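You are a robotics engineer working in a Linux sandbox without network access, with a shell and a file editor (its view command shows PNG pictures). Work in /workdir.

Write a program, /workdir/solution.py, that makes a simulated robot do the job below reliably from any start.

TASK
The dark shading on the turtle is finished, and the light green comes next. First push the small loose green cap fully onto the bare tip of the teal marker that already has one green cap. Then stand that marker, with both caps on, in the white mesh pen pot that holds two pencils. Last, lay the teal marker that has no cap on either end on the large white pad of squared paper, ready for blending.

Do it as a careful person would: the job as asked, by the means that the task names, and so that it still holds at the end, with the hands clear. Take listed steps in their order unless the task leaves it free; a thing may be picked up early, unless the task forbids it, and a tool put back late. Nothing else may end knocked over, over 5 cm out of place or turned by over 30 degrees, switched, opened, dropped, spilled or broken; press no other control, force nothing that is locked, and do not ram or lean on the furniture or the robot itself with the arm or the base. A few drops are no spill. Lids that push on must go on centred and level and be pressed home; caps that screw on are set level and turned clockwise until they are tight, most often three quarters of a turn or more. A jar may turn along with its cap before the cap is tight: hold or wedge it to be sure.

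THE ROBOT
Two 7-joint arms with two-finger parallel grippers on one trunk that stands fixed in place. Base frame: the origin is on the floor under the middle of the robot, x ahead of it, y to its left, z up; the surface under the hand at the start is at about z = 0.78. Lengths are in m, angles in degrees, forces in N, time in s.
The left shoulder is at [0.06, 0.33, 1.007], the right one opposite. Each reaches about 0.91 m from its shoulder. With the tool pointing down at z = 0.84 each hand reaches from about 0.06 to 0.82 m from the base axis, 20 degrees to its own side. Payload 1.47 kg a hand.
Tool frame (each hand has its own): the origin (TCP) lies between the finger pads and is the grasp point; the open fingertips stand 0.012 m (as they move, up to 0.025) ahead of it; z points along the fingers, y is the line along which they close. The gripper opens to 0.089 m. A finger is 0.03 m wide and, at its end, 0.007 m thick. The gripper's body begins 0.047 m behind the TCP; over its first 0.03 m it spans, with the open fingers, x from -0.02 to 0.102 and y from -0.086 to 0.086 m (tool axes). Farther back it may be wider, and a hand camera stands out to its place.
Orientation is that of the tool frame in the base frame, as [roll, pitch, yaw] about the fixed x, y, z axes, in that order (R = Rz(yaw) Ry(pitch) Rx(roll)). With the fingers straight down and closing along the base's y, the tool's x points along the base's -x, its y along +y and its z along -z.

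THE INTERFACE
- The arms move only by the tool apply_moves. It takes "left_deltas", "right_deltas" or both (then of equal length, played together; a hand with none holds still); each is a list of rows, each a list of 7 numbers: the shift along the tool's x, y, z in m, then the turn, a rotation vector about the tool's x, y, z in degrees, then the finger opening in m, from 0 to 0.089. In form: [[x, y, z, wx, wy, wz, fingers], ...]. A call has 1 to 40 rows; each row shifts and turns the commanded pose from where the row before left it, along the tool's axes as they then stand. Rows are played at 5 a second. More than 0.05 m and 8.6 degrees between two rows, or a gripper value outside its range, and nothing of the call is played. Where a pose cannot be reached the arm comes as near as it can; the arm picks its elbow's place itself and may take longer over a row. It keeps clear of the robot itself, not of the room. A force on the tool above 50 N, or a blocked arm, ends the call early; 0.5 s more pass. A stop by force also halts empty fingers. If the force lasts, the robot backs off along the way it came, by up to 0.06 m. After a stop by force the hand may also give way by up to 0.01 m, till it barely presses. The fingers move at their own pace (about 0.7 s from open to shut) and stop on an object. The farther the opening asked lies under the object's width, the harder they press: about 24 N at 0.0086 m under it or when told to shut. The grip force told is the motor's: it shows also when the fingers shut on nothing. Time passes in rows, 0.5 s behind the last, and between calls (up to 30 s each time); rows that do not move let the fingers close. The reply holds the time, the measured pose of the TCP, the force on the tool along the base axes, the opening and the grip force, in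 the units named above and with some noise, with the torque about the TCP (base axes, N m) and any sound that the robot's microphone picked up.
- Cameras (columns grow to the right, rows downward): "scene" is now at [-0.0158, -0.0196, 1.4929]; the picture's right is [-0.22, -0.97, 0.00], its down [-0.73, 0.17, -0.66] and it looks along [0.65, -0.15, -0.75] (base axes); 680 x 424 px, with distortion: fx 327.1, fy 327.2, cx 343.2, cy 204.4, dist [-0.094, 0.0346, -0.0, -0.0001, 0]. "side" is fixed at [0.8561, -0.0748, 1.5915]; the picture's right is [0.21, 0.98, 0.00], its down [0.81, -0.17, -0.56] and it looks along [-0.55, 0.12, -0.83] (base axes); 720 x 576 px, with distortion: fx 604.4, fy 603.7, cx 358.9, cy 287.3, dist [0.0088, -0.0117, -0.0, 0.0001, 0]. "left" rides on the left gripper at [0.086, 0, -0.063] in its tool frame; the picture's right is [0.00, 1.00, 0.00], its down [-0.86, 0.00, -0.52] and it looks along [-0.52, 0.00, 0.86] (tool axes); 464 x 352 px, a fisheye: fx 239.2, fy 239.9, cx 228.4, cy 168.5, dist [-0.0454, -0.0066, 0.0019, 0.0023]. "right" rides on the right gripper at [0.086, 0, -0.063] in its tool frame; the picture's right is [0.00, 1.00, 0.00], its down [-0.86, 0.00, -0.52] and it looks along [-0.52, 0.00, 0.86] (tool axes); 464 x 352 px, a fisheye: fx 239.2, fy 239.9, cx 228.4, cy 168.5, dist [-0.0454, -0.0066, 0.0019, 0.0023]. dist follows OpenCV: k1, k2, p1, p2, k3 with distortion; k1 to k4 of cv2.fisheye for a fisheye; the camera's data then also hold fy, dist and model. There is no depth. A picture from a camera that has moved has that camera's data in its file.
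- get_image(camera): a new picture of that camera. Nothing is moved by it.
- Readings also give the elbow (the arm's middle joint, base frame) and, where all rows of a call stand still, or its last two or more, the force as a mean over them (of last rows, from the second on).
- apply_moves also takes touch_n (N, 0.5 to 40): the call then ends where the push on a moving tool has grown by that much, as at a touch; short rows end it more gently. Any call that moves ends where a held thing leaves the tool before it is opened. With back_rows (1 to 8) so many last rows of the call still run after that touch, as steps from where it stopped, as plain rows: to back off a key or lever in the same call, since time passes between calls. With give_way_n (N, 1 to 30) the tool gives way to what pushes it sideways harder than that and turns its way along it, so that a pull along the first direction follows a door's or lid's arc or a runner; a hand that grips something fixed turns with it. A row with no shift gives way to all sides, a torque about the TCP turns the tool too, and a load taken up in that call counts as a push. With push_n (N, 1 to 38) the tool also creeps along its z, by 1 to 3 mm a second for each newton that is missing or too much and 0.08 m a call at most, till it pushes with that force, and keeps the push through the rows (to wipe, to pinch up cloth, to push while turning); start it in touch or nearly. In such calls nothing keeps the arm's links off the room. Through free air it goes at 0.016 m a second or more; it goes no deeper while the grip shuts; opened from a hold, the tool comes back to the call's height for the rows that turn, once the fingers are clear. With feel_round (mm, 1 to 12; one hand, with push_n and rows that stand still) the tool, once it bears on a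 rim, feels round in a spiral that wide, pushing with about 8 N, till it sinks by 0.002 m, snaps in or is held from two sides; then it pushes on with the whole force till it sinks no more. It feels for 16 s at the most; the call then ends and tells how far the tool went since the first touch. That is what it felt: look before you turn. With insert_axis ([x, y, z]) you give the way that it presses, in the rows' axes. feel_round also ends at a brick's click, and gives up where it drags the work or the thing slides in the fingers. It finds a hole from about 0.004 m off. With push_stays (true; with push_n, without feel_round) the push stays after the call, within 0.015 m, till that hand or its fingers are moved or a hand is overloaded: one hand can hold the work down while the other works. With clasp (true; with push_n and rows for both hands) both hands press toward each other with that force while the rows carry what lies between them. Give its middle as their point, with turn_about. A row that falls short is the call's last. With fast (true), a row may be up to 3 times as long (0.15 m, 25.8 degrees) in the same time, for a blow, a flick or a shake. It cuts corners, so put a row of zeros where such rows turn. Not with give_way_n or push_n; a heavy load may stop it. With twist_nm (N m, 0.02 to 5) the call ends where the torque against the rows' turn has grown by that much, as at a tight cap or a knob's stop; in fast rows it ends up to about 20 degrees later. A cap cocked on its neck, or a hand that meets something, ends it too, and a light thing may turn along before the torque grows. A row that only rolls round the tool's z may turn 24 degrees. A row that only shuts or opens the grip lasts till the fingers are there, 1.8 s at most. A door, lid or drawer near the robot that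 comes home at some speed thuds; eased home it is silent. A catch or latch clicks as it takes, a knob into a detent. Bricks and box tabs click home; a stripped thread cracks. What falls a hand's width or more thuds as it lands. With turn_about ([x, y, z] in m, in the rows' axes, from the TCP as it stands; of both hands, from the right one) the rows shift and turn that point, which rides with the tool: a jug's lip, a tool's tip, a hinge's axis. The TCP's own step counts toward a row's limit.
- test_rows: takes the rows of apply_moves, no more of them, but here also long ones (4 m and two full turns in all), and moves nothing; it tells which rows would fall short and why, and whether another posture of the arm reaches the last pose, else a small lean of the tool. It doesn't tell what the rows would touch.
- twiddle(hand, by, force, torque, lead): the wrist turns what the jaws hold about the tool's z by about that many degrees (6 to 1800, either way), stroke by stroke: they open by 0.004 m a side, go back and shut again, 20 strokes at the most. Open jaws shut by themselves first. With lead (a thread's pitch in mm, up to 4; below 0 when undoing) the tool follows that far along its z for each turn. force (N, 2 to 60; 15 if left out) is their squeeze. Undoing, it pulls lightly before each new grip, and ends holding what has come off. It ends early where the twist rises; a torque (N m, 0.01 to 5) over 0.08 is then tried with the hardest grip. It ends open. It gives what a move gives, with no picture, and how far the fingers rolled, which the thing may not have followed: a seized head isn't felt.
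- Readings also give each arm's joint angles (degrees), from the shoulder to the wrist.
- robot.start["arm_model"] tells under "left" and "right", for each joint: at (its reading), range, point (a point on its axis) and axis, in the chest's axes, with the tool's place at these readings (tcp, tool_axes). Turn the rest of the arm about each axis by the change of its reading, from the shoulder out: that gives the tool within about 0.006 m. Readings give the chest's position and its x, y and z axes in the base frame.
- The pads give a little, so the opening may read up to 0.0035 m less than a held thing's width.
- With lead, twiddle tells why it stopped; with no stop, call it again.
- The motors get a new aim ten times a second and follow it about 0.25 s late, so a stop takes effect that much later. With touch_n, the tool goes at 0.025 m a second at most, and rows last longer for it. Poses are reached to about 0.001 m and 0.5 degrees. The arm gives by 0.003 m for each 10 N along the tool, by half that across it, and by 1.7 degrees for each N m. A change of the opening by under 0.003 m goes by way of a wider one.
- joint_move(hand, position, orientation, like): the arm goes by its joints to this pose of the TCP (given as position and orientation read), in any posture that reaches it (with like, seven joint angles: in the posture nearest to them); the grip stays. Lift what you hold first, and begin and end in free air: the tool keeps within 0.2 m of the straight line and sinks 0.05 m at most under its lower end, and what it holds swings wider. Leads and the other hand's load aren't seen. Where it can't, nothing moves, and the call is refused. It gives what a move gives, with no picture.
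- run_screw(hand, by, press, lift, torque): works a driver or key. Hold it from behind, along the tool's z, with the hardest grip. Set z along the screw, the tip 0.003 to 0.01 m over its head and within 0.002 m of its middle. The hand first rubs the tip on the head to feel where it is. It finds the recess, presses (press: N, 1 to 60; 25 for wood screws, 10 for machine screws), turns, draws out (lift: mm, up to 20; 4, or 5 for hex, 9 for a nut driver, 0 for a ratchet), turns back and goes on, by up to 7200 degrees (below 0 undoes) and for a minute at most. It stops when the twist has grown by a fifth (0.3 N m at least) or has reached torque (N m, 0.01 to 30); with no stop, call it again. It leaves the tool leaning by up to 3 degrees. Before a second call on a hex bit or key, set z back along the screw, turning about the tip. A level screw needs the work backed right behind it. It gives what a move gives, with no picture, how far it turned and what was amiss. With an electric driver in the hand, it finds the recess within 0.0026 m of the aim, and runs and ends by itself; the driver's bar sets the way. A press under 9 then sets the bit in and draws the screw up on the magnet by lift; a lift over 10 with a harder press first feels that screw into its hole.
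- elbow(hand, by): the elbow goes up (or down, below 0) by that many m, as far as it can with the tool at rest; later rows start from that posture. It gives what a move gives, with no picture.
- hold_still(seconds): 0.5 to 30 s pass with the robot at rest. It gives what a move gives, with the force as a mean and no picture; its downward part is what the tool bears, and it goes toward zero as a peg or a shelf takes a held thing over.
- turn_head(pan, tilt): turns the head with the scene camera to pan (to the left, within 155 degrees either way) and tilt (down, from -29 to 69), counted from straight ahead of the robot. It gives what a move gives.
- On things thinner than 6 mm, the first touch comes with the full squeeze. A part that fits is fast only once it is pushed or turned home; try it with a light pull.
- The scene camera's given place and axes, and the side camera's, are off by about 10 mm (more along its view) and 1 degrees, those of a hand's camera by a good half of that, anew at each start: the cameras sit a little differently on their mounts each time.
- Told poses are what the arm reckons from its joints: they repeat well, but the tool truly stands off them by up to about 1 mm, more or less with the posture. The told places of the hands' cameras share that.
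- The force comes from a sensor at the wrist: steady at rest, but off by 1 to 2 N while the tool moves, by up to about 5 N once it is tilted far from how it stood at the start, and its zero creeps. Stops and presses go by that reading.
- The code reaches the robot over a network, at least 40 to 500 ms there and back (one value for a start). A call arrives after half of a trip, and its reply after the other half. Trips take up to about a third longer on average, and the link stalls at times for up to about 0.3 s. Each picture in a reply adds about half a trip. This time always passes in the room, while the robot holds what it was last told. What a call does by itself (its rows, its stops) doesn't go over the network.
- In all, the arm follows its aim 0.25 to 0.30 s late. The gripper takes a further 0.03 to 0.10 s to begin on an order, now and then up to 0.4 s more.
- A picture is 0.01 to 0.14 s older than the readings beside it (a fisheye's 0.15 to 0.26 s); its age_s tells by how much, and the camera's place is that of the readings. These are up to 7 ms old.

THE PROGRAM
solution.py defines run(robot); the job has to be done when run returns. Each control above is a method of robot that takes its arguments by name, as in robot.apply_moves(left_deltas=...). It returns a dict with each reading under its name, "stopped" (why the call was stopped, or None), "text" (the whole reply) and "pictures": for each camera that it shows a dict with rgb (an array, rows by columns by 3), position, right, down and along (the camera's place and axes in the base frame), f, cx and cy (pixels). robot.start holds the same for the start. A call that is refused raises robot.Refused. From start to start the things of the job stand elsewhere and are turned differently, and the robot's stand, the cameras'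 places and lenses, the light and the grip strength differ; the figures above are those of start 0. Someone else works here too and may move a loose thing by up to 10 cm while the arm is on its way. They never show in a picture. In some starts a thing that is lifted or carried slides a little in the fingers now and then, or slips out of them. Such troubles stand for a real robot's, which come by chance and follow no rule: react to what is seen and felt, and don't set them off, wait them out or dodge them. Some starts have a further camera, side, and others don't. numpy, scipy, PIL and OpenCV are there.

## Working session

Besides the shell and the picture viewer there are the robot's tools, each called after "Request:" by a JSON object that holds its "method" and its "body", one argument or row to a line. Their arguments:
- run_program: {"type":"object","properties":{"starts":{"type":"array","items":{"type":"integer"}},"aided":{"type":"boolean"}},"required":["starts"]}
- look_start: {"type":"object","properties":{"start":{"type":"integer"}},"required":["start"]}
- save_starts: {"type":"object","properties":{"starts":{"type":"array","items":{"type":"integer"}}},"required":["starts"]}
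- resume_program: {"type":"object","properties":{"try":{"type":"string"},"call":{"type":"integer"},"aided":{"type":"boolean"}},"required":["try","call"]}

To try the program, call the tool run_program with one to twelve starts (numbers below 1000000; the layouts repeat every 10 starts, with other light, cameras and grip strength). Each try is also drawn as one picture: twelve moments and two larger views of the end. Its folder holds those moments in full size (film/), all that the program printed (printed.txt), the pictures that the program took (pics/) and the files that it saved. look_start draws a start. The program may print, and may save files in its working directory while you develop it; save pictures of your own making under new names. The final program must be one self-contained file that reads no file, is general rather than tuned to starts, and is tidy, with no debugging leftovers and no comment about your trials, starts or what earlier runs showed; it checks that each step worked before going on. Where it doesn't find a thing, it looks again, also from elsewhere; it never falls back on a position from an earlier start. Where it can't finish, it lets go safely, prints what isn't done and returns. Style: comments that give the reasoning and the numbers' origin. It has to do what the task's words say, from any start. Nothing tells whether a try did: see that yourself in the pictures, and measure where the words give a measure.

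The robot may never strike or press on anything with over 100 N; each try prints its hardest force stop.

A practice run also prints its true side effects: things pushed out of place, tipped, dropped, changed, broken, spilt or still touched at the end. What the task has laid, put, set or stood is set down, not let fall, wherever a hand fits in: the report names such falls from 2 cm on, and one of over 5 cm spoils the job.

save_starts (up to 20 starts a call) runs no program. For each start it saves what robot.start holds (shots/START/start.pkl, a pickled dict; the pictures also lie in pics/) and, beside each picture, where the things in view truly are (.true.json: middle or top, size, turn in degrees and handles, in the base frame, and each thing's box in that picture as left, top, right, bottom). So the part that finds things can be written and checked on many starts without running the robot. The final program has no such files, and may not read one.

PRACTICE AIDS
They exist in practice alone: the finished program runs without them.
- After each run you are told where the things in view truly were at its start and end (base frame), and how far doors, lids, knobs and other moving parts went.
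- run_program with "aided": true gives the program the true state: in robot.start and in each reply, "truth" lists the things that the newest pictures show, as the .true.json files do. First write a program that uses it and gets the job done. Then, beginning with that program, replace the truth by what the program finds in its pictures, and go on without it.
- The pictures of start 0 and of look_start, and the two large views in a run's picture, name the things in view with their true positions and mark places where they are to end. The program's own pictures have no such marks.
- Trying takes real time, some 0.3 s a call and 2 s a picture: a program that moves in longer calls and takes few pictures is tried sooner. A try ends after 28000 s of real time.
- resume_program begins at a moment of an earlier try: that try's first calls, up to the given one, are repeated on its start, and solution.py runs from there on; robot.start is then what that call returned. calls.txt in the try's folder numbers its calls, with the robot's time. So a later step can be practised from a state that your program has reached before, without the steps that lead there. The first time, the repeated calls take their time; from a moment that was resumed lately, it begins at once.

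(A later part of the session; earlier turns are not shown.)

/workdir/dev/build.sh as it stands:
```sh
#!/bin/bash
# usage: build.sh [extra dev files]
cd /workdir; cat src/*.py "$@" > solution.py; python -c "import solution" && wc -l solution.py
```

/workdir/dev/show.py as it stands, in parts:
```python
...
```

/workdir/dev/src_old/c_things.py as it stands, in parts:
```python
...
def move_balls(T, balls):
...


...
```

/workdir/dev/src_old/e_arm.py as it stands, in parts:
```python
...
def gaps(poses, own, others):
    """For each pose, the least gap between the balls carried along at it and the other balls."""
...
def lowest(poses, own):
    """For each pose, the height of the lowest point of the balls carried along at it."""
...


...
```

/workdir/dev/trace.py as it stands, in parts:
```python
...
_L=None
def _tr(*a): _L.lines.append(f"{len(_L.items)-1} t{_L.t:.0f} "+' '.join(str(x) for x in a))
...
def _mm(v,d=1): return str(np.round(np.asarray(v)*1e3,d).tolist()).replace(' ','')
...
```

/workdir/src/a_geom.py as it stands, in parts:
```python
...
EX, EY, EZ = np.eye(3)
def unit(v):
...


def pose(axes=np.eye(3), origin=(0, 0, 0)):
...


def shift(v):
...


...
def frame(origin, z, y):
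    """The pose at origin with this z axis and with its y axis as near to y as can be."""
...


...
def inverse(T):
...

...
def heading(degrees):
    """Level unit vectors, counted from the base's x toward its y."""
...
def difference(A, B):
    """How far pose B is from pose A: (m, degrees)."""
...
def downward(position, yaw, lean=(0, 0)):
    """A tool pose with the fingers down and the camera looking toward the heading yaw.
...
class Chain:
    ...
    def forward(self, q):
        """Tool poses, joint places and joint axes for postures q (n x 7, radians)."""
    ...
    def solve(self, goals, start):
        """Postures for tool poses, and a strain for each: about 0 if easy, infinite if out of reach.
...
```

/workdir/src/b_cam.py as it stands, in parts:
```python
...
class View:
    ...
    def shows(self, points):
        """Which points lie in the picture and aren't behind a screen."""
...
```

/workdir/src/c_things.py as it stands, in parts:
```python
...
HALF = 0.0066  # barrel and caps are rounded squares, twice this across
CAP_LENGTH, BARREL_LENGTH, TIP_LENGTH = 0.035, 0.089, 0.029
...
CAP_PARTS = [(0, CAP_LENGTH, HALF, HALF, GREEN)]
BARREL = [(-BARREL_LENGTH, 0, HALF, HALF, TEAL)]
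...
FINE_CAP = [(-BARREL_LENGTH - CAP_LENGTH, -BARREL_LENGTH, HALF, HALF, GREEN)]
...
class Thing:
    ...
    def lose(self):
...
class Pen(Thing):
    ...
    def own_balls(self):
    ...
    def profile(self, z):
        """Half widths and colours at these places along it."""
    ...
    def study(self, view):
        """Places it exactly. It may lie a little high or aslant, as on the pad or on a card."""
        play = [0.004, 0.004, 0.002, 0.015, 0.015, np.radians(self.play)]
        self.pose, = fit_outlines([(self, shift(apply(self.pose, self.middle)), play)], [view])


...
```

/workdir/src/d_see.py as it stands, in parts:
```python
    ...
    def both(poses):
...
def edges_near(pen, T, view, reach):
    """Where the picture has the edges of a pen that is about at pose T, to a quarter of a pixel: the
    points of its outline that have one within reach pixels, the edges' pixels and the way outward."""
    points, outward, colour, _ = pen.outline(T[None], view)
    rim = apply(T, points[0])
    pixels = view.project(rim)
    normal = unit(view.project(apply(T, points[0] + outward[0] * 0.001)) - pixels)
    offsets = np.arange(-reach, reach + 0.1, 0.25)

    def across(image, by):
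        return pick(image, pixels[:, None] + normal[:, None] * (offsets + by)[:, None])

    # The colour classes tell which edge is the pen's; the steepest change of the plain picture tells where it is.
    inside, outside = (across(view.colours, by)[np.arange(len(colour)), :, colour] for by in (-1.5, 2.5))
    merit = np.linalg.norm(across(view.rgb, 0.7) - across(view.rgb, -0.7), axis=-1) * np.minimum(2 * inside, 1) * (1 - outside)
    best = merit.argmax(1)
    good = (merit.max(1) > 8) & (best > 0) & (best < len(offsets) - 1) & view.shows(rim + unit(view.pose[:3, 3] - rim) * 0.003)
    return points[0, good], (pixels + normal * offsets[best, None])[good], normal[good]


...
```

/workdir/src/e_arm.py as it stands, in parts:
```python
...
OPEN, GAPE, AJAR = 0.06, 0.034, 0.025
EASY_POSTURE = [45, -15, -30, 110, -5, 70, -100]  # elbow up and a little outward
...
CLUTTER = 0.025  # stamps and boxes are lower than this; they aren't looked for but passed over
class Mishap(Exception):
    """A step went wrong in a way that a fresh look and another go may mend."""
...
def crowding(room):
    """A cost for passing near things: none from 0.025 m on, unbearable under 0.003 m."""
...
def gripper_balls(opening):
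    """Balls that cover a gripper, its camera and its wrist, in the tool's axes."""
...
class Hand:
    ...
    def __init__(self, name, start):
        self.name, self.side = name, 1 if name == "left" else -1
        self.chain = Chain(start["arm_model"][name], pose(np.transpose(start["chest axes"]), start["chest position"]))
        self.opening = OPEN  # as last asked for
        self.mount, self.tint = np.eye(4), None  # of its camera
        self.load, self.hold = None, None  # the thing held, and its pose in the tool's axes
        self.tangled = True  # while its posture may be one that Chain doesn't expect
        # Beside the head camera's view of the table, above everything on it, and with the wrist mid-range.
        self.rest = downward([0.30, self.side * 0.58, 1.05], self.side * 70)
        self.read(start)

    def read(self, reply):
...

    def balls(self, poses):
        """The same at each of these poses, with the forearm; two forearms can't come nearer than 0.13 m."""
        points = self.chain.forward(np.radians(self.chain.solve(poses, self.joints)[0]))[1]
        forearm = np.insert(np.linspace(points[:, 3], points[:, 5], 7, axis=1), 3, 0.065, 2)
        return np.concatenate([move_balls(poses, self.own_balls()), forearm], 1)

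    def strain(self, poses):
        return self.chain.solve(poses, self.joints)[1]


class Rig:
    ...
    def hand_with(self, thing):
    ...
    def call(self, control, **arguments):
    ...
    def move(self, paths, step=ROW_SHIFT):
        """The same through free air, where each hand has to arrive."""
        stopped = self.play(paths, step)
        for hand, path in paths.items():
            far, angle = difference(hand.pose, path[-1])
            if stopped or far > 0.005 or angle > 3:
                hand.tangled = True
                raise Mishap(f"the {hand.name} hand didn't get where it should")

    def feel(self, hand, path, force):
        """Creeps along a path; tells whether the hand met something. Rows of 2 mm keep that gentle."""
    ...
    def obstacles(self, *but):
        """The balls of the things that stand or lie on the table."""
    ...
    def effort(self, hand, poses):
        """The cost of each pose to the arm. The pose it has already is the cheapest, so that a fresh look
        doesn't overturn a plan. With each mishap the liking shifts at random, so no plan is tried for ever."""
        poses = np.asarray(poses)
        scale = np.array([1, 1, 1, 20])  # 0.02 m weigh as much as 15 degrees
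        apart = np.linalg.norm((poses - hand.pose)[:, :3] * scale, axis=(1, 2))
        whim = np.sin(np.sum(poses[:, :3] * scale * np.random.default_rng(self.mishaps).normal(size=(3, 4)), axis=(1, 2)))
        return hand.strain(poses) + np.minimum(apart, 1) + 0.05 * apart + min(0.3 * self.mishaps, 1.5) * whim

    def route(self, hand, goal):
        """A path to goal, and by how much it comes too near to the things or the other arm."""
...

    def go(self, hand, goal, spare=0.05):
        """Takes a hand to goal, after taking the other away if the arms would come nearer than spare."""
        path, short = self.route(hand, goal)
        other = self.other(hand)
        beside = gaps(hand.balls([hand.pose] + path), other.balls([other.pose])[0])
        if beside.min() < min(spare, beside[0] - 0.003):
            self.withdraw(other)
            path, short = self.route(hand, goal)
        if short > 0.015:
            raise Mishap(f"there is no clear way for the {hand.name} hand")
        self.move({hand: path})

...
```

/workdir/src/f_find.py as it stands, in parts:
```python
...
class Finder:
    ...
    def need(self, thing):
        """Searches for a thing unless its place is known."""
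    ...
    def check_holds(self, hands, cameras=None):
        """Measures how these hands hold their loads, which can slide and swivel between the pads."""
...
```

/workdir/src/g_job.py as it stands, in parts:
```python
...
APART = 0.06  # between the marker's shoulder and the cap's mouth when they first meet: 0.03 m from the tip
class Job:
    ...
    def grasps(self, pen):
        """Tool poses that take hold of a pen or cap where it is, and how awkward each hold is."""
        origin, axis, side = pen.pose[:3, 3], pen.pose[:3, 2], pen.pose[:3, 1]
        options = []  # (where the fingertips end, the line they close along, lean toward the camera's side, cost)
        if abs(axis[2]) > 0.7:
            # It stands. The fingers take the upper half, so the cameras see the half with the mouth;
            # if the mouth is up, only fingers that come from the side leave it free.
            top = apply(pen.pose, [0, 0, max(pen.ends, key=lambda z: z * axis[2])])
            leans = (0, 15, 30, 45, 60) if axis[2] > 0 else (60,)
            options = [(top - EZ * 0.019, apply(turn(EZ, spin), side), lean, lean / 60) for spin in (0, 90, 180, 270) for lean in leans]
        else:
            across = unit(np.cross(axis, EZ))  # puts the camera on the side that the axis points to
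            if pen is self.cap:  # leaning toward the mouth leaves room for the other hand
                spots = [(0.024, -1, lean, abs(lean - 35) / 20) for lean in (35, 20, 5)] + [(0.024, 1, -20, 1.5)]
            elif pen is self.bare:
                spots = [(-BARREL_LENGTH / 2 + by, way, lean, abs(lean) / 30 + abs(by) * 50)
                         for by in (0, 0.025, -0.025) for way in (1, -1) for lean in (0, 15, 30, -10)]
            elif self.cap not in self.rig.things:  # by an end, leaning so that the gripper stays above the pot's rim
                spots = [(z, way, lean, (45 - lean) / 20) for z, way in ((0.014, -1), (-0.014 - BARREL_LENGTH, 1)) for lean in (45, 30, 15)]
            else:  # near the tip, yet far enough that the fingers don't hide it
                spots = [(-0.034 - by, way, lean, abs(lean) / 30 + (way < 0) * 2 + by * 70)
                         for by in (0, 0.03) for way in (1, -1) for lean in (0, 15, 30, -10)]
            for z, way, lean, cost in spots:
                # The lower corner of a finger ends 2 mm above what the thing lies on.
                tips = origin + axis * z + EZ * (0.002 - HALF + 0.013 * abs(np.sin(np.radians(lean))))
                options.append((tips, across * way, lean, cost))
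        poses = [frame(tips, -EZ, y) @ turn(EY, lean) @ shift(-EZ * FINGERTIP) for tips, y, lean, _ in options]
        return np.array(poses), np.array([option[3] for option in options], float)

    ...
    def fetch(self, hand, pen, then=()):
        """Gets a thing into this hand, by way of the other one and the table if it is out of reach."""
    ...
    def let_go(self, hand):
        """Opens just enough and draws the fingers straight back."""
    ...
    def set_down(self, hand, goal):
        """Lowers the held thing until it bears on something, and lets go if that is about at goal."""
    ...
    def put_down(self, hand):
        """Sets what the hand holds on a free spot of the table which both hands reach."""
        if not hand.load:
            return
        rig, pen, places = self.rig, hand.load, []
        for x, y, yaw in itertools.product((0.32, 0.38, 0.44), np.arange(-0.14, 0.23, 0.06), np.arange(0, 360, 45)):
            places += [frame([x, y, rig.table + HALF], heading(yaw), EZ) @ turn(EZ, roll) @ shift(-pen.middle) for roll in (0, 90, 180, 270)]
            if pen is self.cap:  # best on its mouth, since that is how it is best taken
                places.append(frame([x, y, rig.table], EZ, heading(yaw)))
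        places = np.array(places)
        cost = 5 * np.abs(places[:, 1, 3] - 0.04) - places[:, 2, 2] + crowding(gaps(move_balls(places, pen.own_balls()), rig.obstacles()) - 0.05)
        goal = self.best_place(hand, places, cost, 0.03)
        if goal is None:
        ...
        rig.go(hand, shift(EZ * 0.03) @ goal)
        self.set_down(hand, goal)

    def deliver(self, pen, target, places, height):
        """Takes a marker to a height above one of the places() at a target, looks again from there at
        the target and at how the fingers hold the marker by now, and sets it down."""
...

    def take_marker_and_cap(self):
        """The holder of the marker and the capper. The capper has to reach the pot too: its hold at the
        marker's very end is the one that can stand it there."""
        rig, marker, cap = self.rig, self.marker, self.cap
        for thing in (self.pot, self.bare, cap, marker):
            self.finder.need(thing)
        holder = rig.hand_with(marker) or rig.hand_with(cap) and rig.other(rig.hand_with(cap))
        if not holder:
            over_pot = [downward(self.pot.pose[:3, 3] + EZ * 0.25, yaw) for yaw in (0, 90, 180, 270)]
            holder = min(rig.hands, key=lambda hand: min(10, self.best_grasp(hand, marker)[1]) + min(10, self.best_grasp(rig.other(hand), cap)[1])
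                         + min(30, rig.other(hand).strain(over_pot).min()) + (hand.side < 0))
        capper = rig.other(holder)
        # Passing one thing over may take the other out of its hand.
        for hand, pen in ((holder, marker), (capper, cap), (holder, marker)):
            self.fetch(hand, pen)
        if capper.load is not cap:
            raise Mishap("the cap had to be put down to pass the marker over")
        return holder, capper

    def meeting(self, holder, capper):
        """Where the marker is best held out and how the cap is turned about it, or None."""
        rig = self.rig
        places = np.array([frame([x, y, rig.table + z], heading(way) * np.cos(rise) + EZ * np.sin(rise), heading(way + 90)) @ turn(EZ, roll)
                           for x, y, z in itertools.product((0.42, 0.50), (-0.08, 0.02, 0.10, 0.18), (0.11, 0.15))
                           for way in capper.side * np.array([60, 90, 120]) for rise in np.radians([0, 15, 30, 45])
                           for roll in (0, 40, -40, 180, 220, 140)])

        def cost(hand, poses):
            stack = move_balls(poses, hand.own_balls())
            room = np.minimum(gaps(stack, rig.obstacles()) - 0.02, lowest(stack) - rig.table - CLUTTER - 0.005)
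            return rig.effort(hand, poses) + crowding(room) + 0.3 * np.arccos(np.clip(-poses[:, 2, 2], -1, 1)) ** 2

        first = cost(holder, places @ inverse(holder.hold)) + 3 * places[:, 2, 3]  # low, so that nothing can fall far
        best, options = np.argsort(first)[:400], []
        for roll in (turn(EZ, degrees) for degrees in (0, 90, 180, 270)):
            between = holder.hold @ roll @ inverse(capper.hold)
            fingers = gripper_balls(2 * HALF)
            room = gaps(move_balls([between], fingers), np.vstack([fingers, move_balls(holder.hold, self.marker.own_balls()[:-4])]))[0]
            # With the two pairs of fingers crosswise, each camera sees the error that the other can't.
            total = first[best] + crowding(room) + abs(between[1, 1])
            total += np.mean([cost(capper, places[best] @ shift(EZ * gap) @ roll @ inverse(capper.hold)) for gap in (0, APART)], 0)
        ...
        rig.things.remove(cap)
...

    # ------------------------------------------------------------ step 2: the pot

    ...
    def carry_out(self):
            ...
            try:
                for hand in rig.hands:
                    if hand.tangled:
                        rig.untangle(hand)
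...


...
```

```bash
cd /workdir && python - <<'E'
def sub(p,a,b,cnt=1):
    s=open(p).read(); assert a in s,(p,a); open(p,'w').write(s.replace(a,b,cnt))
def between(p,a,b,new):
    s=open(p).read(); i=s.index(a); j=s.index(b,i) if b else len(s); open(p,'w').write(s[:i]+new+s[j:])
sub('src/c_things.py','''        """Places it exactly. It may lie a little high or aslant, as on the pad or on a card."""
        play = [0.004, 0.004, 0.002, 0.015, 0.015, np.radians(self.play)]
''','''        """Places it exactly. Its height stays: one picture tells that worse than the table does."""
        play = [0.004, 0.004, 0.0001, 0.001, 0.001, np.radians(self.play)]
''')
sub('src/d_see.py','''    good = (merit.max(1) > 8) & (best > 0) & (best < len(offsets) - 1) & view.shows(rim + unit(view.pose[:3, 3] - rim) * 0.003)
''','''    good = (merit.max(1) > 8) & (best > 0) & (best < len(offsets) - 1) & view.shows(rim + unit(view.pose[:3, 3] - rim) * 0.003)
    good &= pen.profile(points[0, :, 2])[0] > 0.0012  # the very tips blur away and would seem too short
''')
p='src/e_arm.py'
sub(p,'''        self.tangled = True  # while its posture may be one that Chain doesn't expect
''','''        self.tangled = False  # whether it has fallen short, so that its posture needs seeing to
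''')
between(p,'    def balls(self, poses):','    def strain(self','''    def arm_balls(self, poses):
        """Balls along the arm for each of these tool poses; two arms can't come nearer than 0.13 m."""
        points = self.chain.forward(np.radians(self.chain.solve(poses, self.joints)[0]))[1]
        centres = np.hstack([np.linspace(points[:, 0], points[:, 3], 4, False, axis=1), np.linspace(points[:, 3], points[:, 4], 7, axis=1)])
        return np.insert(centres, 3, 0.065, 2)

    def balls(self, poses):
        return np.hstack([move_balls(poses, self.own_balls()), self.arm_balls(poses)])

    def swivel(self):
        """By how many degrees the elbow is swung away from straight above the line from shoulder to wrist."""
        shoulder, elbow, wrist = self.chain.forward(np.radians([self.joints]))[1][0, [0, 3, 4]]
        return np.degrees(np.arccos(unit(np.cross(wrist - shoulder, elbow - shoulder)) @ unit(np.cross(wrist - shoulder, EZ))))

''')
sub(p,'''                hand.tangled = True
''','''                hand.tangled = self.other(hand).tangled = True
''')
sub(p,'min(0.3 * self.mishaps, 1.5) * whim','min(0.15 * self.mishaps, 0.6) * whim')
between(p,'    def go(self, hand',None,'''    def follow(self, hand, path):
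        """A long move. Turns of the tool swing the elbow aside and that adds up, so it is raised again."""
        self.move({hand: path})
        if hand.swivel() > 25:
            self.call("elbow", hand=hand.name, by=0.3)

    def go(self, hand, goal, spare=0.05):
        """Takes a hand to goal, after taking the other away if the arms would come nearer than spare."""
        path, short = self.route(hand, goal)
        other = self.other(hand)
        beside = gaps(hand.balls([hand.pose] + path), other.balls([other.pose])[0])
        if beside.min() < min(spare, beside[0] - 0.003):
            self.withdraw(other)
            path, short = self.route(hand, goal)
        if short > 0.015:
            raise Mishap(f"there is no clear way for the {hand.name} hand")
        self.follow(hand, path)

    def withdraw(self, hand):
        """Takes a hand to its own side: to rest if it is empty, else to some free place low over the table."""
        goal = hand.rest
        if hand.load:
            poses = [downward([x, hand.side * 0.42, self.table + z], yaw)
                     for x, z, yaw in itertools.product((0.34, 0.42), np.arange(0.09, 0.34, 0.04), range(0, 360, 30))]
            stack = move_balls(poses, hand.own_balls())
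            room = np.minimum(gaps(stack, self.obstacles()) - 0.03, lowest(stack) - self.table - CLUTTER)
            goal = poses[np.argmin(self.effort(hand, poses) + crowding(room) + 5 * lowest(stack))]
        else:
            hand.opening = OPEN
        if difference(hand.pose, goal)[0] > 0.01:
            self.follow(hand, self.route(hand, goal)[0])

    def untangle(self, hand):
        """Raises the elbow. An empty hand also goes to rest and there, where a move by the joints
        meets nothing, puts its wrist as Chain expects it."""
        hand.tangled = False
        self.call("elbow", hand=hand.name, by=0.3)
        if not hand.load:
            self.withdraw(hand)
            self.call("joint_move", hand=hand.name, position=hand.rest[:3, 3].tolist(),
                      orientation=Rotation.from_matrix(hand.rest[:3, :3]).as_euler("xyz", degrees=True).tolist(),
                      like=hand.chain.solve([hand.rest], EASY_POSTURE)[0][0].tolist())
''')
p='src/g_job.py'
sub(p,'(way < 0) * 2 + by * 70','(way < 0) * 4 + by * 70')
sub(p,'''        self.set_down(hand, goal)

    def deliver''','''        self.set_down(hand, goal)
        pen.lose()  # it may have rolled or tipped as it was let go

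    def deliver''')
between(p,'    def take_marker_and_cap','    # ------------------------------------------------------------ step 2','''    def take_marker_and_cap(self):
        """The hand that holds the marker and the one that holds the cap, after fetching both."""
        rig, marker, cap = self.rig, self.marker, self.cap
        for thing in (self.pot, self.bare, cap, marker):
            self.finder.need(thing)
        # The capper should be on the pot's side: its hold at the marker's very end is the one that can stand it there.
        holder = rig.hands[0 if marker.pose[1, 3] - cap.pose[1, 3] - 2 * self.pot.pose[1, 3] > 0 else 1]
        if rig.hand_with(marker) or rig.hand_with(cap):
            holder = rig.hand_with(marker) or rig.other(rig.hand_with(cap))
        capper = rig.other(holder)
        # Passing one thing over may take the other out of its hand.
        for hand, pen in ((holder, marker), (capper, cap), (holder, marker)):
            self.fetch(hand, pen)
        if capper.load is not cap:
            raise Mishap("the cap had to be put down to pass the marker over")
        return holder, capper

    def meeting(self, holder, capper):
        """Where the marker is best held out and how the cap is turned about it, or None."""
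        rig = self.rig
        places = np.array([frame([x, y, rig.table + z], heading(way) * np.cos(rise) + EZ * np.sin(rise), heading(way + 90)) @ turn(EZ, roll)
                           for x, y, z in itertools.product((0.42, 0.50), (-0.08, 0.02, 0.10, 0.18), (0.11, 0.15))
                           for way in capper.side * np.array([60, 90, 120]) for rise in np.radians([0, 15, 30, 45])
                           for roll in (0, 40, -40, 180, 220, 140)])

        def cost(hand, poses):
            stack = move_balls(poses, hand.own_balls())
            room = np.minimum(gaps(stack, rig.obstacles()) - 0.02, lowest(stack) - rig.table - CLUTTER - 0.005)
            return rig.effort(hand, poses) + crowding(room) + 0.3 * np.arccos(np.clip(-poses[:, 2, 2], -1, 1)) ** 2

        first = cost(holder, places @ inverse(holder.hold)) + 3 * places[:, 2, 3]  # low, so that nothing can fall far
        best, fingers, options = np.argsort(first)[:400], gripper_balls(2 * HALF), []
        for roll in (turn(EZ, degrees) for degrees in (0, 90, 180, 270)):
            between = holder.hold @ roll @ inverse(capper.hold)
            barrel = move_balls(holder.hold, self.marker.own_balls()[:-4])
            room = gaps(move_balls([between], fingers), np.vstack([fingers, barrel]))[0]
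            # With the two pairs of fingers crosswise, each camera sees the error that the other can't.
            total = first[best] + crowding(room) + 2 * abs(between[1, 1])
            total += np.mean([cost(capper, places[best] @ shift(EZ * gap) @ roll @ inverse(capper.hold)) for gap in (0, APART)], 0)
            options += [(each, place, roll) for each, place in zip(total, places[best]) if np.isfinite(each)]
        for _, place, roll in sorted(options, key=lambda option: option[0])[:40]:
            poses = {holder: [place @ inverse(holder.hold)], capper: [place @ roll @ inverse(capper.hold)]}
            if all(gaps(a.arm_balls(poses[a]), b.balls(poses[b])[0]) > 0.02 for a, b in itertools.permutations(poses)):
                return place, roll
        return None

    def meet(self, holder, capper):
        """Holds the marker out, and the cap a little way before its tip."""
        rig, plan = self.rig, self.meeting(holder, capper)
        if plan is None:
            self.put_down(capper)
            self.put_down(holder)
            raise Mishap("tip and cap can't be brought together as they are held")
        place, roll = plan
        capper.hold = capper.hold @ inverse(roll)  # a cap is the same from its four sides
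        goals = {capper: place @ shift(EZ * APART) @ inverse(capper.hold), holder: place @ inverse(holder.hold)}
        if any(far > 0.02 or angle > 10 for far, angle in (difference(hand.pose, goal) for hand, goal in goals.items())):
            rig.go(capper, goals[capper], 0.02)
            rig.go(holder, place @ shift(-EZ * 0.03) @ inverse(holder.hold), 0.01)
            rig.go(capper, goals[capper], 0.01)
        rig.move({hand: [goal] for hand, goal in goals.items()}, step=0.015)

    def ahead(self, capper, gap):
        """The capper's pose that puts the cap's mouth on the marker's axis, this far before its shoulder."""
        return self.marker.pose @ shift(EZ * gap) @ inverse(capper.hold)

    def gap(self):
        return (inverse(self.marker.pose) @ self.cap.pose)[2, 3]

    def line_up(self, holder, capper):
        """Looks and corrects till the cap is just before the tip."""
        for _ in range(4):
            self.finder.check_holds([holder, capper])
            goal = self.ahead(capper, TIP_LENGTH + 0.006)
            far, angle = difference(self.cap.pose, goal @ capper.hold)
            self.rig.move({capper: [goal]}, step=0.01)
            if far < 0.002 and angle < 3:
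                break

    def push_on(self, capper):
        rig = self.rig
        # The cap slides on freely up to its last 4 mm, which take about 11 N. Both arms give, hence the long way.
        rig.heard = ""
        rig.feel(capper, [self.ahead(capper, TIP_LENGTH), self.ahead(capper, -0.004)], 4)
        gap = self.gap()
        for force in (12, 20):
            if gap < 0.007 and "snap" not in rig.heard:
                rig.feel(capper, [self.ahead(capper, -0.02)], force)
        if rig.heard.rfind("snap") <= rig.heard.rfind("pop"):
            rig.move({capper: [self.ahead(capper, TIP_LENGTH), self.ahead(capper, APART)]}, step=0.005)
            if abs(gap - TIP_LENGTH) < 0.004:  # the tip met the cap's closed end
                capper.hold = capper.hold @ shift(EZ * CAP_LENGTH) @ turn(EY, 180)
            raise Mishap("the cap didn't snap on")

    def cap_marker(self):
        holder, capper = self.take_marker_and_cap()
        self.meet(holder, capper)
        self.line_up(holder, capper)
        self.push_on(capper)
        self.marker.parts = FINE_CAP + BARREL + CAP_PARTS
        self.rig.things.remove(self.cap)
        capper.load = self.marker
        self.let_go(holder)
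        self.finder.check_holds([capper], self.rig.hands)

''')
sub(p,'''                for hand in rig.hands:
                    if hand.tangled:''','''                for hand in sorted(rig.hands, key=lambda hand: bool(hand.load)):
                    if hand.tangled:''')
E
cat > dev/exp1.py <<'E'

# development only: insertion trials with deliberate misalignment
def _trials(self,capper):
    rig=self.rig; holder=rig.other(capper)
    for k,(dx,dy,tilt,mode) in enumerate([(0,0,0,0),(1,0,0,1),(2,0,0,1),(0,2,0,1),(-1.5,-1.5,0,1),(0,-2,4,1),(2,0,-5,1),(3,0,0,1),(0,0,0,1)]):
        E=shift([dx*1e-3,dy*1e-3,0]); R=turn(EX,tilt)
        at=lambda g: self.marker.pose@E@shift(EZ*g)@R@inverse(capper.hold)
        rig.move({capper:[at(0.035)]},step=0.005); rig.heard=''
        rig.feel(capper,[at(0.029),at(-0.004)],3)
        g=self.gap(); _tr('TRIAL',dx,dy,tilt,'first stop',_mm(g))
        if mode:
            t0=_L.t
            r=rig.call('apply_moves',**{capper.name+'_deltas':[[0]*6+[0]]*2},push_n=14,feel_round=3,insert_axis=(-capper.hold[:3,2]).tolist())
            tx=r['text']; _tr('   round',_mm((inverse(self.marker.pose)@self.cap.pose)[:3,3]),rig.heard,round(_L.t-t0,1),r['stopped'],r[capper.name+'_ft_force'],'|',[l for l in tx.split('\n') if not l.startswith(('left_','right_','chest','head','time_s','right joints','left joints'))])
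        if 'snap' not in rig.heard and self.gap()<0.007: rig.feel(capper,[self.marker.pose@shift(EZ*-0.02)@inverse(self.marker.pose)@capper.pose],12)
        _tr('   heard',rig.heard)
        rig.play({capper:[shift(self.marker.pose[:3,2]*(0.04-self.gap()))@capper.pose]},step=0.004)
        self.line_up(holder,capper)
    raise SystemError('end of trials')
Job.push_on=_trials
E
dev/build.sh dev/trace.py dev/exp1.py
```

```text
1729 solution.py
```

Request:
{"method": "run_program", "body": {
  "starts": [3],
  "aided": true
}}

```text
start 3: the program crashed; ended at 273 s after 150 calls; force stops 0; side effects: marker dark is still touched; marker dark/cap is still touched; picture: runs/013_start3/film.png
truly, at the start (base frame, m): dark green marker middle [0.672, 0.278, 0.786], turned -126.0 degrees; pen pot top [0.467, -0.246, 0.784], turned -1.0 degrees; light green marker middle [0.41, 0.215, 0.786], turned 0.0 degrees; grid paper pad middle [0.604, 0.0, 0.782], turned -3.0 degrees; pencil middle [0.484, -0.241, 0.857], turned -2.0 degrees; pencil middle [0.483, -0.252, 0.857], turned -1.0 degrees; dark green fine tip cap middle [0.609, 0.322, 0.787], turned 54.0 degrees; pen pot middle [0.467, -0.246, 0.829], turned -1.0 degrees; dark green brush tip cap middle [0.47, 0.02, 0.797], turned -90.0 degrees; turtle card strip middle [0.571, -0.004, 0.784], its own corners [[0.502, -0.09, 0.784], [0.676, 0.026, 0.784], [0.639, 0.082, 0.784], [0.466, -0.035, 0.784]], 100% lying open; thanks stamp middle [0.695, 0.435, 0.789], turned -82.0 degrees; white card panel middle [0.598, -0.195, 0.78], its own corners [[0.53, -0.15, 0.78], [0.533, -0.245, 0.78], [0.666, -0.24, 0.78], [0.663, -0.145, 0.78]], 100% lying open; stamp scrubber middle [0.575,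 0.54, 0.786], turned -88.0 degrees; turtle stamp middle [0.794, 0.171, 0.789], turned -40.0 degrees; green card strip middle [0.59, -0.31, 0.78], its own corners [[0.538, -0.275, 0.78], [0.533, -0.335, 0.78], [0.642, -0.345, 0.78], [0.647, -0.285, 0.78]], 100% lying open; flower stamp middle [0.7, 0.525, 0.789], turned -100.0 degrees
truly, at the end (base frame, m): dark green marker middle [0.452, 0.183, 0.84], turned -146.0 degrees; pen pot top [0.467, -0.246, 0.784], turned -1.0 degrees; light green marker middle [0.41, 0.215, 0.786], turned 0.0 degrees; grid paper pad middle [0.604, 0.0, 0.782], turned -3.0 degrees; dark green brush tip cap middle [0.498, 0.117, 0.857], turned -71.0 degrees; dark green fine tip cap middle [0.41, 0.245, 0.824], turned 34.0 degrees; turtle card strip middle [0.571, -0.004, 0.784], its own corners [[0.502, -0.09, 0.784], [0.676, 0.026, 0.784], [0.639, 0.082, 0.784], [0.466, -0.035, 0.784]], 100% lying open; turtle stamp middle [0.794, 0.171, 0.789], turned -40.0 degrees; white card panel middle [0.598, -0.195, 0.78], its own corners [[0.53, -0.15, 0.78], [0.533, -0.245, 0.78], [0.666, -0.24, 0.78], [0.663, -0.145, 0.78]], 100% lying open; pencil middle [0.484, -0.241, 0.857], turned -2.0 degrees; turtle stamp case lid middle [0.839, 0.021, 0.794], turned to -0.0 degrees (shut 0.0, open 178.0); turtle stamp case middle [0.839, 0.026, 0.784], turned -92.0 degrees; pen pot middle [0.467, -0.246, 0.829], turned -1.0 degrees; pencil middle [0.483, -0.252, 0.857], turned -1.0 degrees; thanks stamp middle [0.695, 0.435, 0.789], turned -82.0 degrees; stamp scrubber middle [0.575, 0.54, 0.786], turned -88.0 degrees
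truly, parts that move: spray button slides from 0 (shut) to 6 (open) mm: -0 at the start, -0 to -0 on the way, -0 at the end; square punch ram slides from 0 (shut) to 8 (open) mm: -0 at the start, -0 to -0 on the way, -0 at the end; square punch lever turns from 0 (shut) to 20 (open) degrees: -0 at the start, -0 to -0 on the way, -0 at the end; turtle stamp case lid turns from 0 (shut) to 178 (open) degrees: -0 at the start, -0 to -0 on the way, -0 at the end
Traceback (most recent call last):
  File "solution.py", line 1706, in run
    try: _run(_L)
         ~~~~^^^^
  File "solution.py", line 1609, in run
    Job(robot).carry_out()
    ~~~~~~~~~~~~~~~~~~~~^^
  File "solution.py", line 1596, in carry_out
    steps[0][1]()
    ~~~~~~~~~~~^^
  File "solution.py", line 1512, in cap_marker
    self.push_on(capper)
    ~~~~~~~~~~~~^^^^^^^^
  File "solution.py", line 1728, in _trials
    raise SystemError('end of trials')
SystemError: end of trials
```

```bash
cd /workdir && cut -c1-420 runs/013_start3/trace.txt | grep -v "^  File\|^    "; python dev/show.py 013_start3 | grep -B1 elbow | cut -c1-150
```

```text
3 t6 !!   out of reach, approached as far as the arm can: row 1
right_position: [0.364, -0.1451, 1.0936]
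right_orientation: [180.0, 0.0, 179.9]
right_ft_force: [-0.4, 0.2
3 t6 withdraw left
5 t12 !!   out of reach, approached as far as the arm can: row 1
chest position: [0.0001, -0.0, 1.0069]
chest axes: [[1.0, 0.0001, 0.0], [-0.0001, 1.0, 0.0], [0.0, 0.0, 1.
5 t12 withdraw right
6 t12 clue M [(0.37, 0.0), (0.23, 0.0)] ['[648.0,293.0]', '[401.0,214.0]'] true [658.0,288.0]
6 t12 clue B [(0.45, 0.0), (0.44, -0.0)] ['[399.0,205.0]', '[400.0,207.0]'] true [410.0,202.0]
6 t12 clue C [(0.92, 0.0), (0.75, -0.0)] ['[457.0,25.0]', '[465.0,26.0]'] true [470.0,20.0]
6 t12 clue pot [(0.5, 0.0)] ['[449.0,-238.0]'] true [467.0,-246.0]
6 t12 clue pad [(0.82, 0.0), (0.45, 0.0)] ['[586.0,6.0]', '[555.0,7.0]'] true [604.0,0.0]
18 t30 ready 0.7801 cpu8.8
20 t41 !!   out of reach, approached as far as the arm can: row 1
chest position: [0.0, -0.0, 1.0069]
chest axes: [[1.0, 0.0, 0.0], [0.0, 1.0, 0.0], [0.0, 0.0, 1.0]]
head p
20 t41 withdraw right
22 t48 !!   out of reach, approached as far as the arm can: row 1
right_position: [0.2998, -0.5798, 1.0504]
right_orientation: [179.9, 0.1, 110.2]
right_ft_force: [-0.1, 0.
23 t48 sight pot True [(0.68,0.0),(0.16,0.0)] [469.0,-246.0,829.0] err[1.7,0.2,0.1] 0deg  
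25 t52 sight B True [(0.81,-0.0),(0.81,0.0)] [411.0,201.0,787.0] err[1.0,-1.1,0.2] 0deg  
27 t55 sight C True [(0.97,0.0),(0.36,0.0)] [471.0,19.0,798.0] err[1.0,-0.6,0.1] 0deg  
29 t59 sight M True [(0.87,0.0),(0.3,0.0)] [659.0,287.0,787.0] err[0.9,-1.2,0.2] 1deg  
31 t63 sight M True [(0.96,0.43),(0.96,0.43)] [658.0,287.0,787.0] err[0.4,-1.0,0.2] 1deg  
33 t70 feel left 3 False left 0.8  [0.1, -0.3, -0.3]
35 t71 fingers left 0 0.0137
38 t81 !!   out of reach, approached as far as the arm can: row 1
chest position: [0.0, -0.0, 1.0069]
chest axes: [[1.0, 0.0, 0.0], [0.0, 1.0, 0.0], [0.0, 0.0, 1.0]]
head p
39 t81 sight C True [(0.92,0.45),(0.34,0.23)] [470.0,21.0,798.0] err[-0.3,0.7,0.1] 0deg  
41 t84 sight C True [(0.94,0.45),(0.67,0.11)] [470.0,20.0,798.0] err[0.0,0.0,0.1] 0deg  
43 t91 feel right 3 False left 0.5  [-0.2, 0.1, -0.2]
45 t93 fingers right 0 0.014
46 t95 meeting left ('[500.0,100.0,890.0]', [0.48, -0.84, 0.26]) cpu0.8
53 t116 hold  M slid[-1.1,-0.4,0.8] 3.0d err[0.6,-0.1,0.4] 1deg C slid[5.7,0.2,-3.0] -3.6d err[-0.8,-3.9,1.0] 91deg | miss[5.9,-5.6,64.3] 5.1d
56 t119 hold  M slid[-0.1,0.2,-0.2] 0.1d err[0.4,0.0,0.6] 1deg C slid[-4.0,0.0,3.0] 5.4d err[0.0,-0.6,0.4] 80deg | miss[-0.7,1.3,32.5] 5.6d
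59 t121 hold  M slid[0.8,-0.2,-0.7] 0.9d err[1.0,-0.5,1.3] 1deg C slid[0.1,0.2,0.2] 0.1d err[-0.2,-0.4,0.6] 85deg | miss[1.8,-0.1,34.1] 0.8d
62 t123 hold  M slid[-0.6,0.1,0.9] -0.9d err[0.6,-0.1,0.5] 1deg C slid[0.1,-0.2,-0.2] -0.5d err[0.1,-0.7,0.6] 83deg | miss[-1.7,0.3,35.9] 1.0d
65 t131 feel right 3 True left 3.0 gap [-0.1,-0.2,0.7] [0.2, -0.9, 0.0]
65 t131 TRIAL 0 0 0 first stop 0.7
66 t134 !! snap  
66 t134 feel right 12 True left 12.4 gap [0.5,0.4,-0.1] [-0.2, -1.3, -0.3]
66 t134    heard snap
67 t137 !! pop  
69 t137 hold  M slid[1.8,-0.2,0.2] 0.2d err[0.1,0.2,0.4] 0deg C slid[-0.1,-0.2,0.4] 0.4d err[-0.0,-0.6,0.4] 84deg | miss[0.3,0.2,36.8] 0.9d
72 t146 feel right 3 True left 3.1 gap [0.3,0.1,0.4] [-0.4, -1.0, 0.5]
72 t146 TRIAL 1 0 0 first stop 0.4
73 t149 !! snap stopped in row 2 (right hand): it sank and bears again, or is held from two sides; the com 
73 t149    round [0.3,-0.1,-0.9] snap 3.8 stopped in row 2 (right hand): it sank and bears again, or is held from two sides; the commanded pose is now the measured one [0.2, -1.0, 0.0] | ['the right tool went since the first touch: [-0.0027, 0.0055, -0.0037]', 'heard: snap', 'stopped in row 2 (right hand): it sank and bears again, or is held from two sides; the commanded pose is now the measured one']
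73 t149    heard snap
74 t153 !! pop  
76 t153 hold  M slid[-0.1,0.0,-0.2] -0.0d err[0.4,-0.5,0.8] 0deg C slid[0.0,-0.1,-0.1] 0.1d err[-0.0,-0.8,0.4] 84deg | miss[-0.7,0.2,40.4] 1.2d
79 t154 hold  M slid[0.1,0.1,-0.1] 0.2d err[0.3,-0.6,0.9] 0deg C slid[-0.3,-0.0,-0.2] 0.9d err[-0.1,-0.7,0.1] 82deg | miss[1.3,0.4,34.9] 0.8d
82 t162 feel right 3 True left 13.1 gap [1.5,-0.2,10.2] [-1.1, 0.3, 0.4]
82 t162 TRIAL 2 0 0 first stop 10.2
83 t166 !! snap stopped in row 2 (right hand): it sank and bears again, or is held from two sides; the com 
83 t166    round [0.8,-0.2,-0.6] snap 4.0 stopped in row 2 (right hand): it sank and bears again, or is held from two sides; the commanded pose is now the measured one [-0.6, -0.9, 0.2] | ['the right tool went since the first touch: [-0.0024, 0.0048, -0.0034]', 'heard: snap', 'stopped in row 2 (right hand): it sank and bears again, or is held from two sides; the commanded pose is now the measured one']
83 t166    heard snap
84 t169 !! pop  
86 t169 hold  M slid[-0.3,-0.1,0.3] -0.1d err[0.5,0.2,0.6] 0deg C slid[0.2,-0.1,0.1] -0.5d err[0.9,-0.7,-0.1] 82deg | miss[-0.2,0.2,40.1] 1.2d
89 t171 hold  M slid[0.3,-0.0,-0.0] 0.2d err[0.7,-0.1,0.7] 0deg C slid[-0.4,0.1,-0.0] 0.1d err[0.1,-0.1,0.2] 82deg | miss[0.0,-0.6,35.0] 0.2d
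92 t177 feel right 3 True left 14.4 gap [0.3,1.1,11.2] [-1.2, -1.7, 0.1]
92 t177 TRIAL 0 2 0 first stop 11.2
93 t182 !! snap stopped in row 2 (right hand): it sank and bears again, or is held from two sides; the com 
93 t182    round [0.9,0.1,-0.6] snap 4.5 stopped in row 2 (right hand): it sank and bears again, or is held from two sides; the commanded pose is now the measured one [-0.8, -1.2, 0.0] | ['the right tool went since the first touch: [-0.009, 0.012, -0.0068]', 'heard: snap', 'stopped in row 2 (right hand): it sank and bears again, or is held from two sides; the commanded pose is now the measured one']
93 t182    heard snap
94 t185 !! pop  
96 t185 hold  M slid[0.2,-0.1,0.1] 0.3d err[0.7,-0.7,0.9] 1deg C slid[-0.0,0.1,-0.0] 0.4d err[0.2,-0.8,0.2] 80deg | miss[0.3,0.1,40.5] 0.2d
99 t187 hold  M slid[-0.6,-0.1,0.3] -0.3d err[0.6,-0.3,0.5] 1deg C slid[0.1,-0.1,-0.0] -0.5d err[0.3,-0.4,0.1] 81deg | miss[-0.8,0.2,35.6] 0.4d
102 t194 feel right 3 True left 15.5 gap [-1.3,-0.9,11.9] [0.8, -0.2, -1.4]
102 t194 TRIAL -1.5 -1.5 0 first stop 11.9
103 t198 !! snap stopped in row 2 (right hand): it sank and bears again, or is held from two sides; the com 
103 t198    round [0.1,0.2,0.0] snap 4.4 stopped in row 2 (right hand): it sank and bears again, or is held from two sides; the commanded pose is now the measured one [-0.1, -0.9, 0.0] | ['the right tool went since the first touch: [-0.0064, 0.013, -0.0076]', 'heard: snap', 'stopped in row 2 (right hand): it sank and bears again, or is held from two sides; the commanded pose is now the measured one']
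103 t198    heard snap
104 t201 !! pop  
106 t201 hold  M slid[1.0,0.2,-0.8] 0.4d err[0.6,-0.3,0.3] 1deg C slid[0.2,0.0,0.0] 0.8d err[-0.0,-0.6,0.2] 81deg | miss[1.5,-0.6,39.2] 0.4d
109 t203 hold  M slid[-0.3,-0.1,0.2] -0.3d err[0.5,-0.0,0.9] 1deg C slid[-0.2,-0.1,-0.1] -0.7d err[0.1,0.0,0.1] 79deg | miss[-1.3,0.5,35.0] 0.7d
112 t212 feel right 3 True left 4.7 gap [0.3,0.2,0.7] [0.5, -1.1, -0.5]
112 t212 TRIAL 0 -2 4 first stop 0.7
113 t215 !! snap stopped in row 2 (right hand): it sank and bears again, or is held from two sides; the com 
113 t215    round [0.5,-0.3,-0.6] snap 3.5 stopped in row 2 (right hand): it sank and bears again, or is held from two sides; the commanded pose is now the measured one [0.2, -1.1, -0.1] | ['the right tool went since the first touch: [-0.0021, 0.0049, -0.0034]', 'heard: snap', 'stopped in row 2 (right hand): it sank and bears again, or is held from two sides; the commanded pose is now the measured one']
113 t215    heard snap
114 t218 !! pop  
116 t218 hold  M slid[-0.4,0.1,-0.3] -0.0d err[0.2,0.1,0.8] 0deg C slid[0.2,0.3,0.1] 0.0d err[0.5,-0.9,0.4] 82deg | miss[0.7,-0.4,40.5] 4.0d
119 t220 hold  M slid[0.0,-0.1,0.1] 0.0d err[0.2,0.1,0.7] 0deg C slid[-0.2,0.1,-0.3] -0.1d err[0.8,-0.8,-0.4] 79deg | miss[-0.2,-0.2,35.2] 0.5d
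122 t228 feel right 3 True left 4.0 gap [0.8,-0.0,1.3] [-0.6, -1.3, 0.7]
122 t228 TRIAL 2 0 -5 first stop 1.3
123 t232 !! snap stopped in row 2 (right hand): it sank and bears again, or is held from two sides; the com 
123 t232    round [0.6,0.3,-0.3] snap 4.0 stopped in row 2 (right hand): it sank and bears again, or is held from two sides; the commanded pose is now the measured one [-0.6, -1.4, 0.7] | ['the right tool went since the first touch: [-0.0035, 0.0044, -0.0031]', 'heard: snap', 'stopped in row 2 (right hand): it sank and bears again, or is held from two sides; the commanded pose is now the measured one']
123 t232    heard snap
124 t236 !! pop  
126 t236 hold  M slid[-0.5,-0.2,0.4] -0.4d err[0.3,-0.2,0.3] 0deg C slid[0.4,-0.4,0.2] -0.6d err[0.2,-0.4,-0.3] 74deg | miss[-0.2,0.8,40.6] 3.2d
129 t238 hold  M slid[0.2,-0.0,-0.3] 0.4d err[0.4,0.4,0.5] 1deg C slid[-0.3,0.1,0.3] 0.9d err[-0.2,-0.6,-0.5] 75deg | miss[0.2,-0.2,34.6] 1.0d
132 t244 feel right 3 True left 14.2 gap [1.4,-0.7,11.3] [-0.7, -0.5, 1.0]
132 t244 TRIAL 3 0 0 first stop 11.3
133 t249 !! snap stopped in row 2 (right hand): it sank and bears again, or is held from two sides; the com 
133 t249    round [0.9,-0.7,-0.2] snap 4.5 stopped in row 2 (right hand): it sank and bears again, or is held from two sides; the commanded pose is now the measured one [-0.1, -1.6, 1.1] | ['the right tool went since the first touch: [-0.0031, 0.0046, -0.0027]', 'heard: snap', 'stopped in row 2 (right hand): it sank and bears again, or is held from two sides; the commanded pose is now the measured one']
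133 t249    heard snap
134 t252 !! pop  
136 t252 hold  M slid[0.4,0.4,0.1] -0.2d err[0.4,-0.2,0.8] 0deg C slid[0.1,0.1,-0.6] -0.6d err[0.3,-1.1,-0.1] 77deg | miss[-0.6,-0.2,40.5] 1.6d
139 t254 hold  M slid[0.0,-0.1,0.0] -0.1d err[0.4,-0.2,0.8] 0deg C slid[-0.1,-0.0,0.1] 0.4d err[0.7,-0.5,0.3] 73deg | miss[0.4,-0.0,34.8] 0.4d
142 t262 feel right 3 True left 3.7 gap [-0.2,-0.0,0.6] [-0.3, -1.0, -0.3]
142 t262 TRIAL 0 0 0 first stop 0.6
143 t266 !! snap stopped in row 2 (right hand): it sank and bears again, or is held from two sides; the com 
143 t266    round [0.0,0.2,-0.1] snap 3.7 stopped in row 2 (right hand): it sank and bears again, or is held from two sides; the commanded pose is now the measured one [-0.1, -1.0, -0.3] | ['the right tool went since the first touch: [-0.0032, 0.0048, -0.0035]', 'heard: snap', 'stopped in row 2 (right hand): it sank and bears again, or is held from two sides; the commanded pose is now the measured one']
143 t266    heard snap
144 t269 !! pop  
146 t269 hold  M slid[0.2,-0.2,-0.3] 0.6d err[1.0,-0.0,0.2] 1deg C slid[0.1,0.0,0.1] 0.2d err[0.2,-0.7,0.7] 73deg | miss[1.1,-0.2,39.2] 0.6d
149 t271 hold  M slid[-0.3,-0.0,0.1] -0.2d err[0.9,0.3,0.1] 1deg C slid[-0.5,-0.2,0.3] 0.3d err[0.3,-0.4,-0.3] 72deg | miss[-0.4,0.6,35.0] 0.4d
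150 t273 Traceback (most recent call last):
SystemError: end of trials

2 apply t5.0 | l n15 p[0.2997,0.5799,1.05] q[28,-50,-49,126,-36,92,-121] w0.0601 F[-0.34,0.26,0.07]   
3 elbow t6.5 | l n0 p[0.3002,0.5796,1.0498] q[-15,-29,-24,128,-12,79,-145] w0.0601 F[0.2,-0.3,-0.1]   
4 apply t10.6 | r n17 p[0.3,-0.5803,1.05] q[23,-46,-48,126,-32,89,-124] w0.0601 F[-0.4,-0.34,0.0]   
5 elbow t12.3 | r n0 p[0.3004,-0.5799,1.05] q[-29,-27,-14,128,-6,78,-150] w0.0601 F[-0.3,0.3,-0.1]   
--
19 apply t39.4 | r n13 p[0.2997,-0.5798,1.0504] q[-156,47,132,126,-33,90,-123] w0.0601 F[-0.46,-0.21,-0.07]   
20 elbow t40.6 | r n0 p[0.3,-0.5797,1.0502] q[-175,35,142,127,-21,82,-135] w0.0601 F[-0.3,0.0,0.1]   
21 apply t46.4 | l n25 p[0.4193,-0.1961,0.9944] q[14,30,53,89,-29,59,12] w0.0601 F[0.59,-0.12,-0.08]   
22 elbow t47.7 | l n0 p[0.4202,-0.1964,0.9946] q[34,23,27,90,-12,55,3] w0.0601 F[0.0,0.2,0.0]   
--
37 apply t79.6 | r n28 p[0.5167,-0.0005,0.8788] q[-9,50,53,80,-12,81,-115] w0.0601 F[-0.41,0.14,-0.5]   
38 elbow t81.1 | r n0 p[0.517,-0.0007,0.879] q[15,39,16,79,14,82,-131] w0.0601 F[-0.5,0.1,-0.1]   
```

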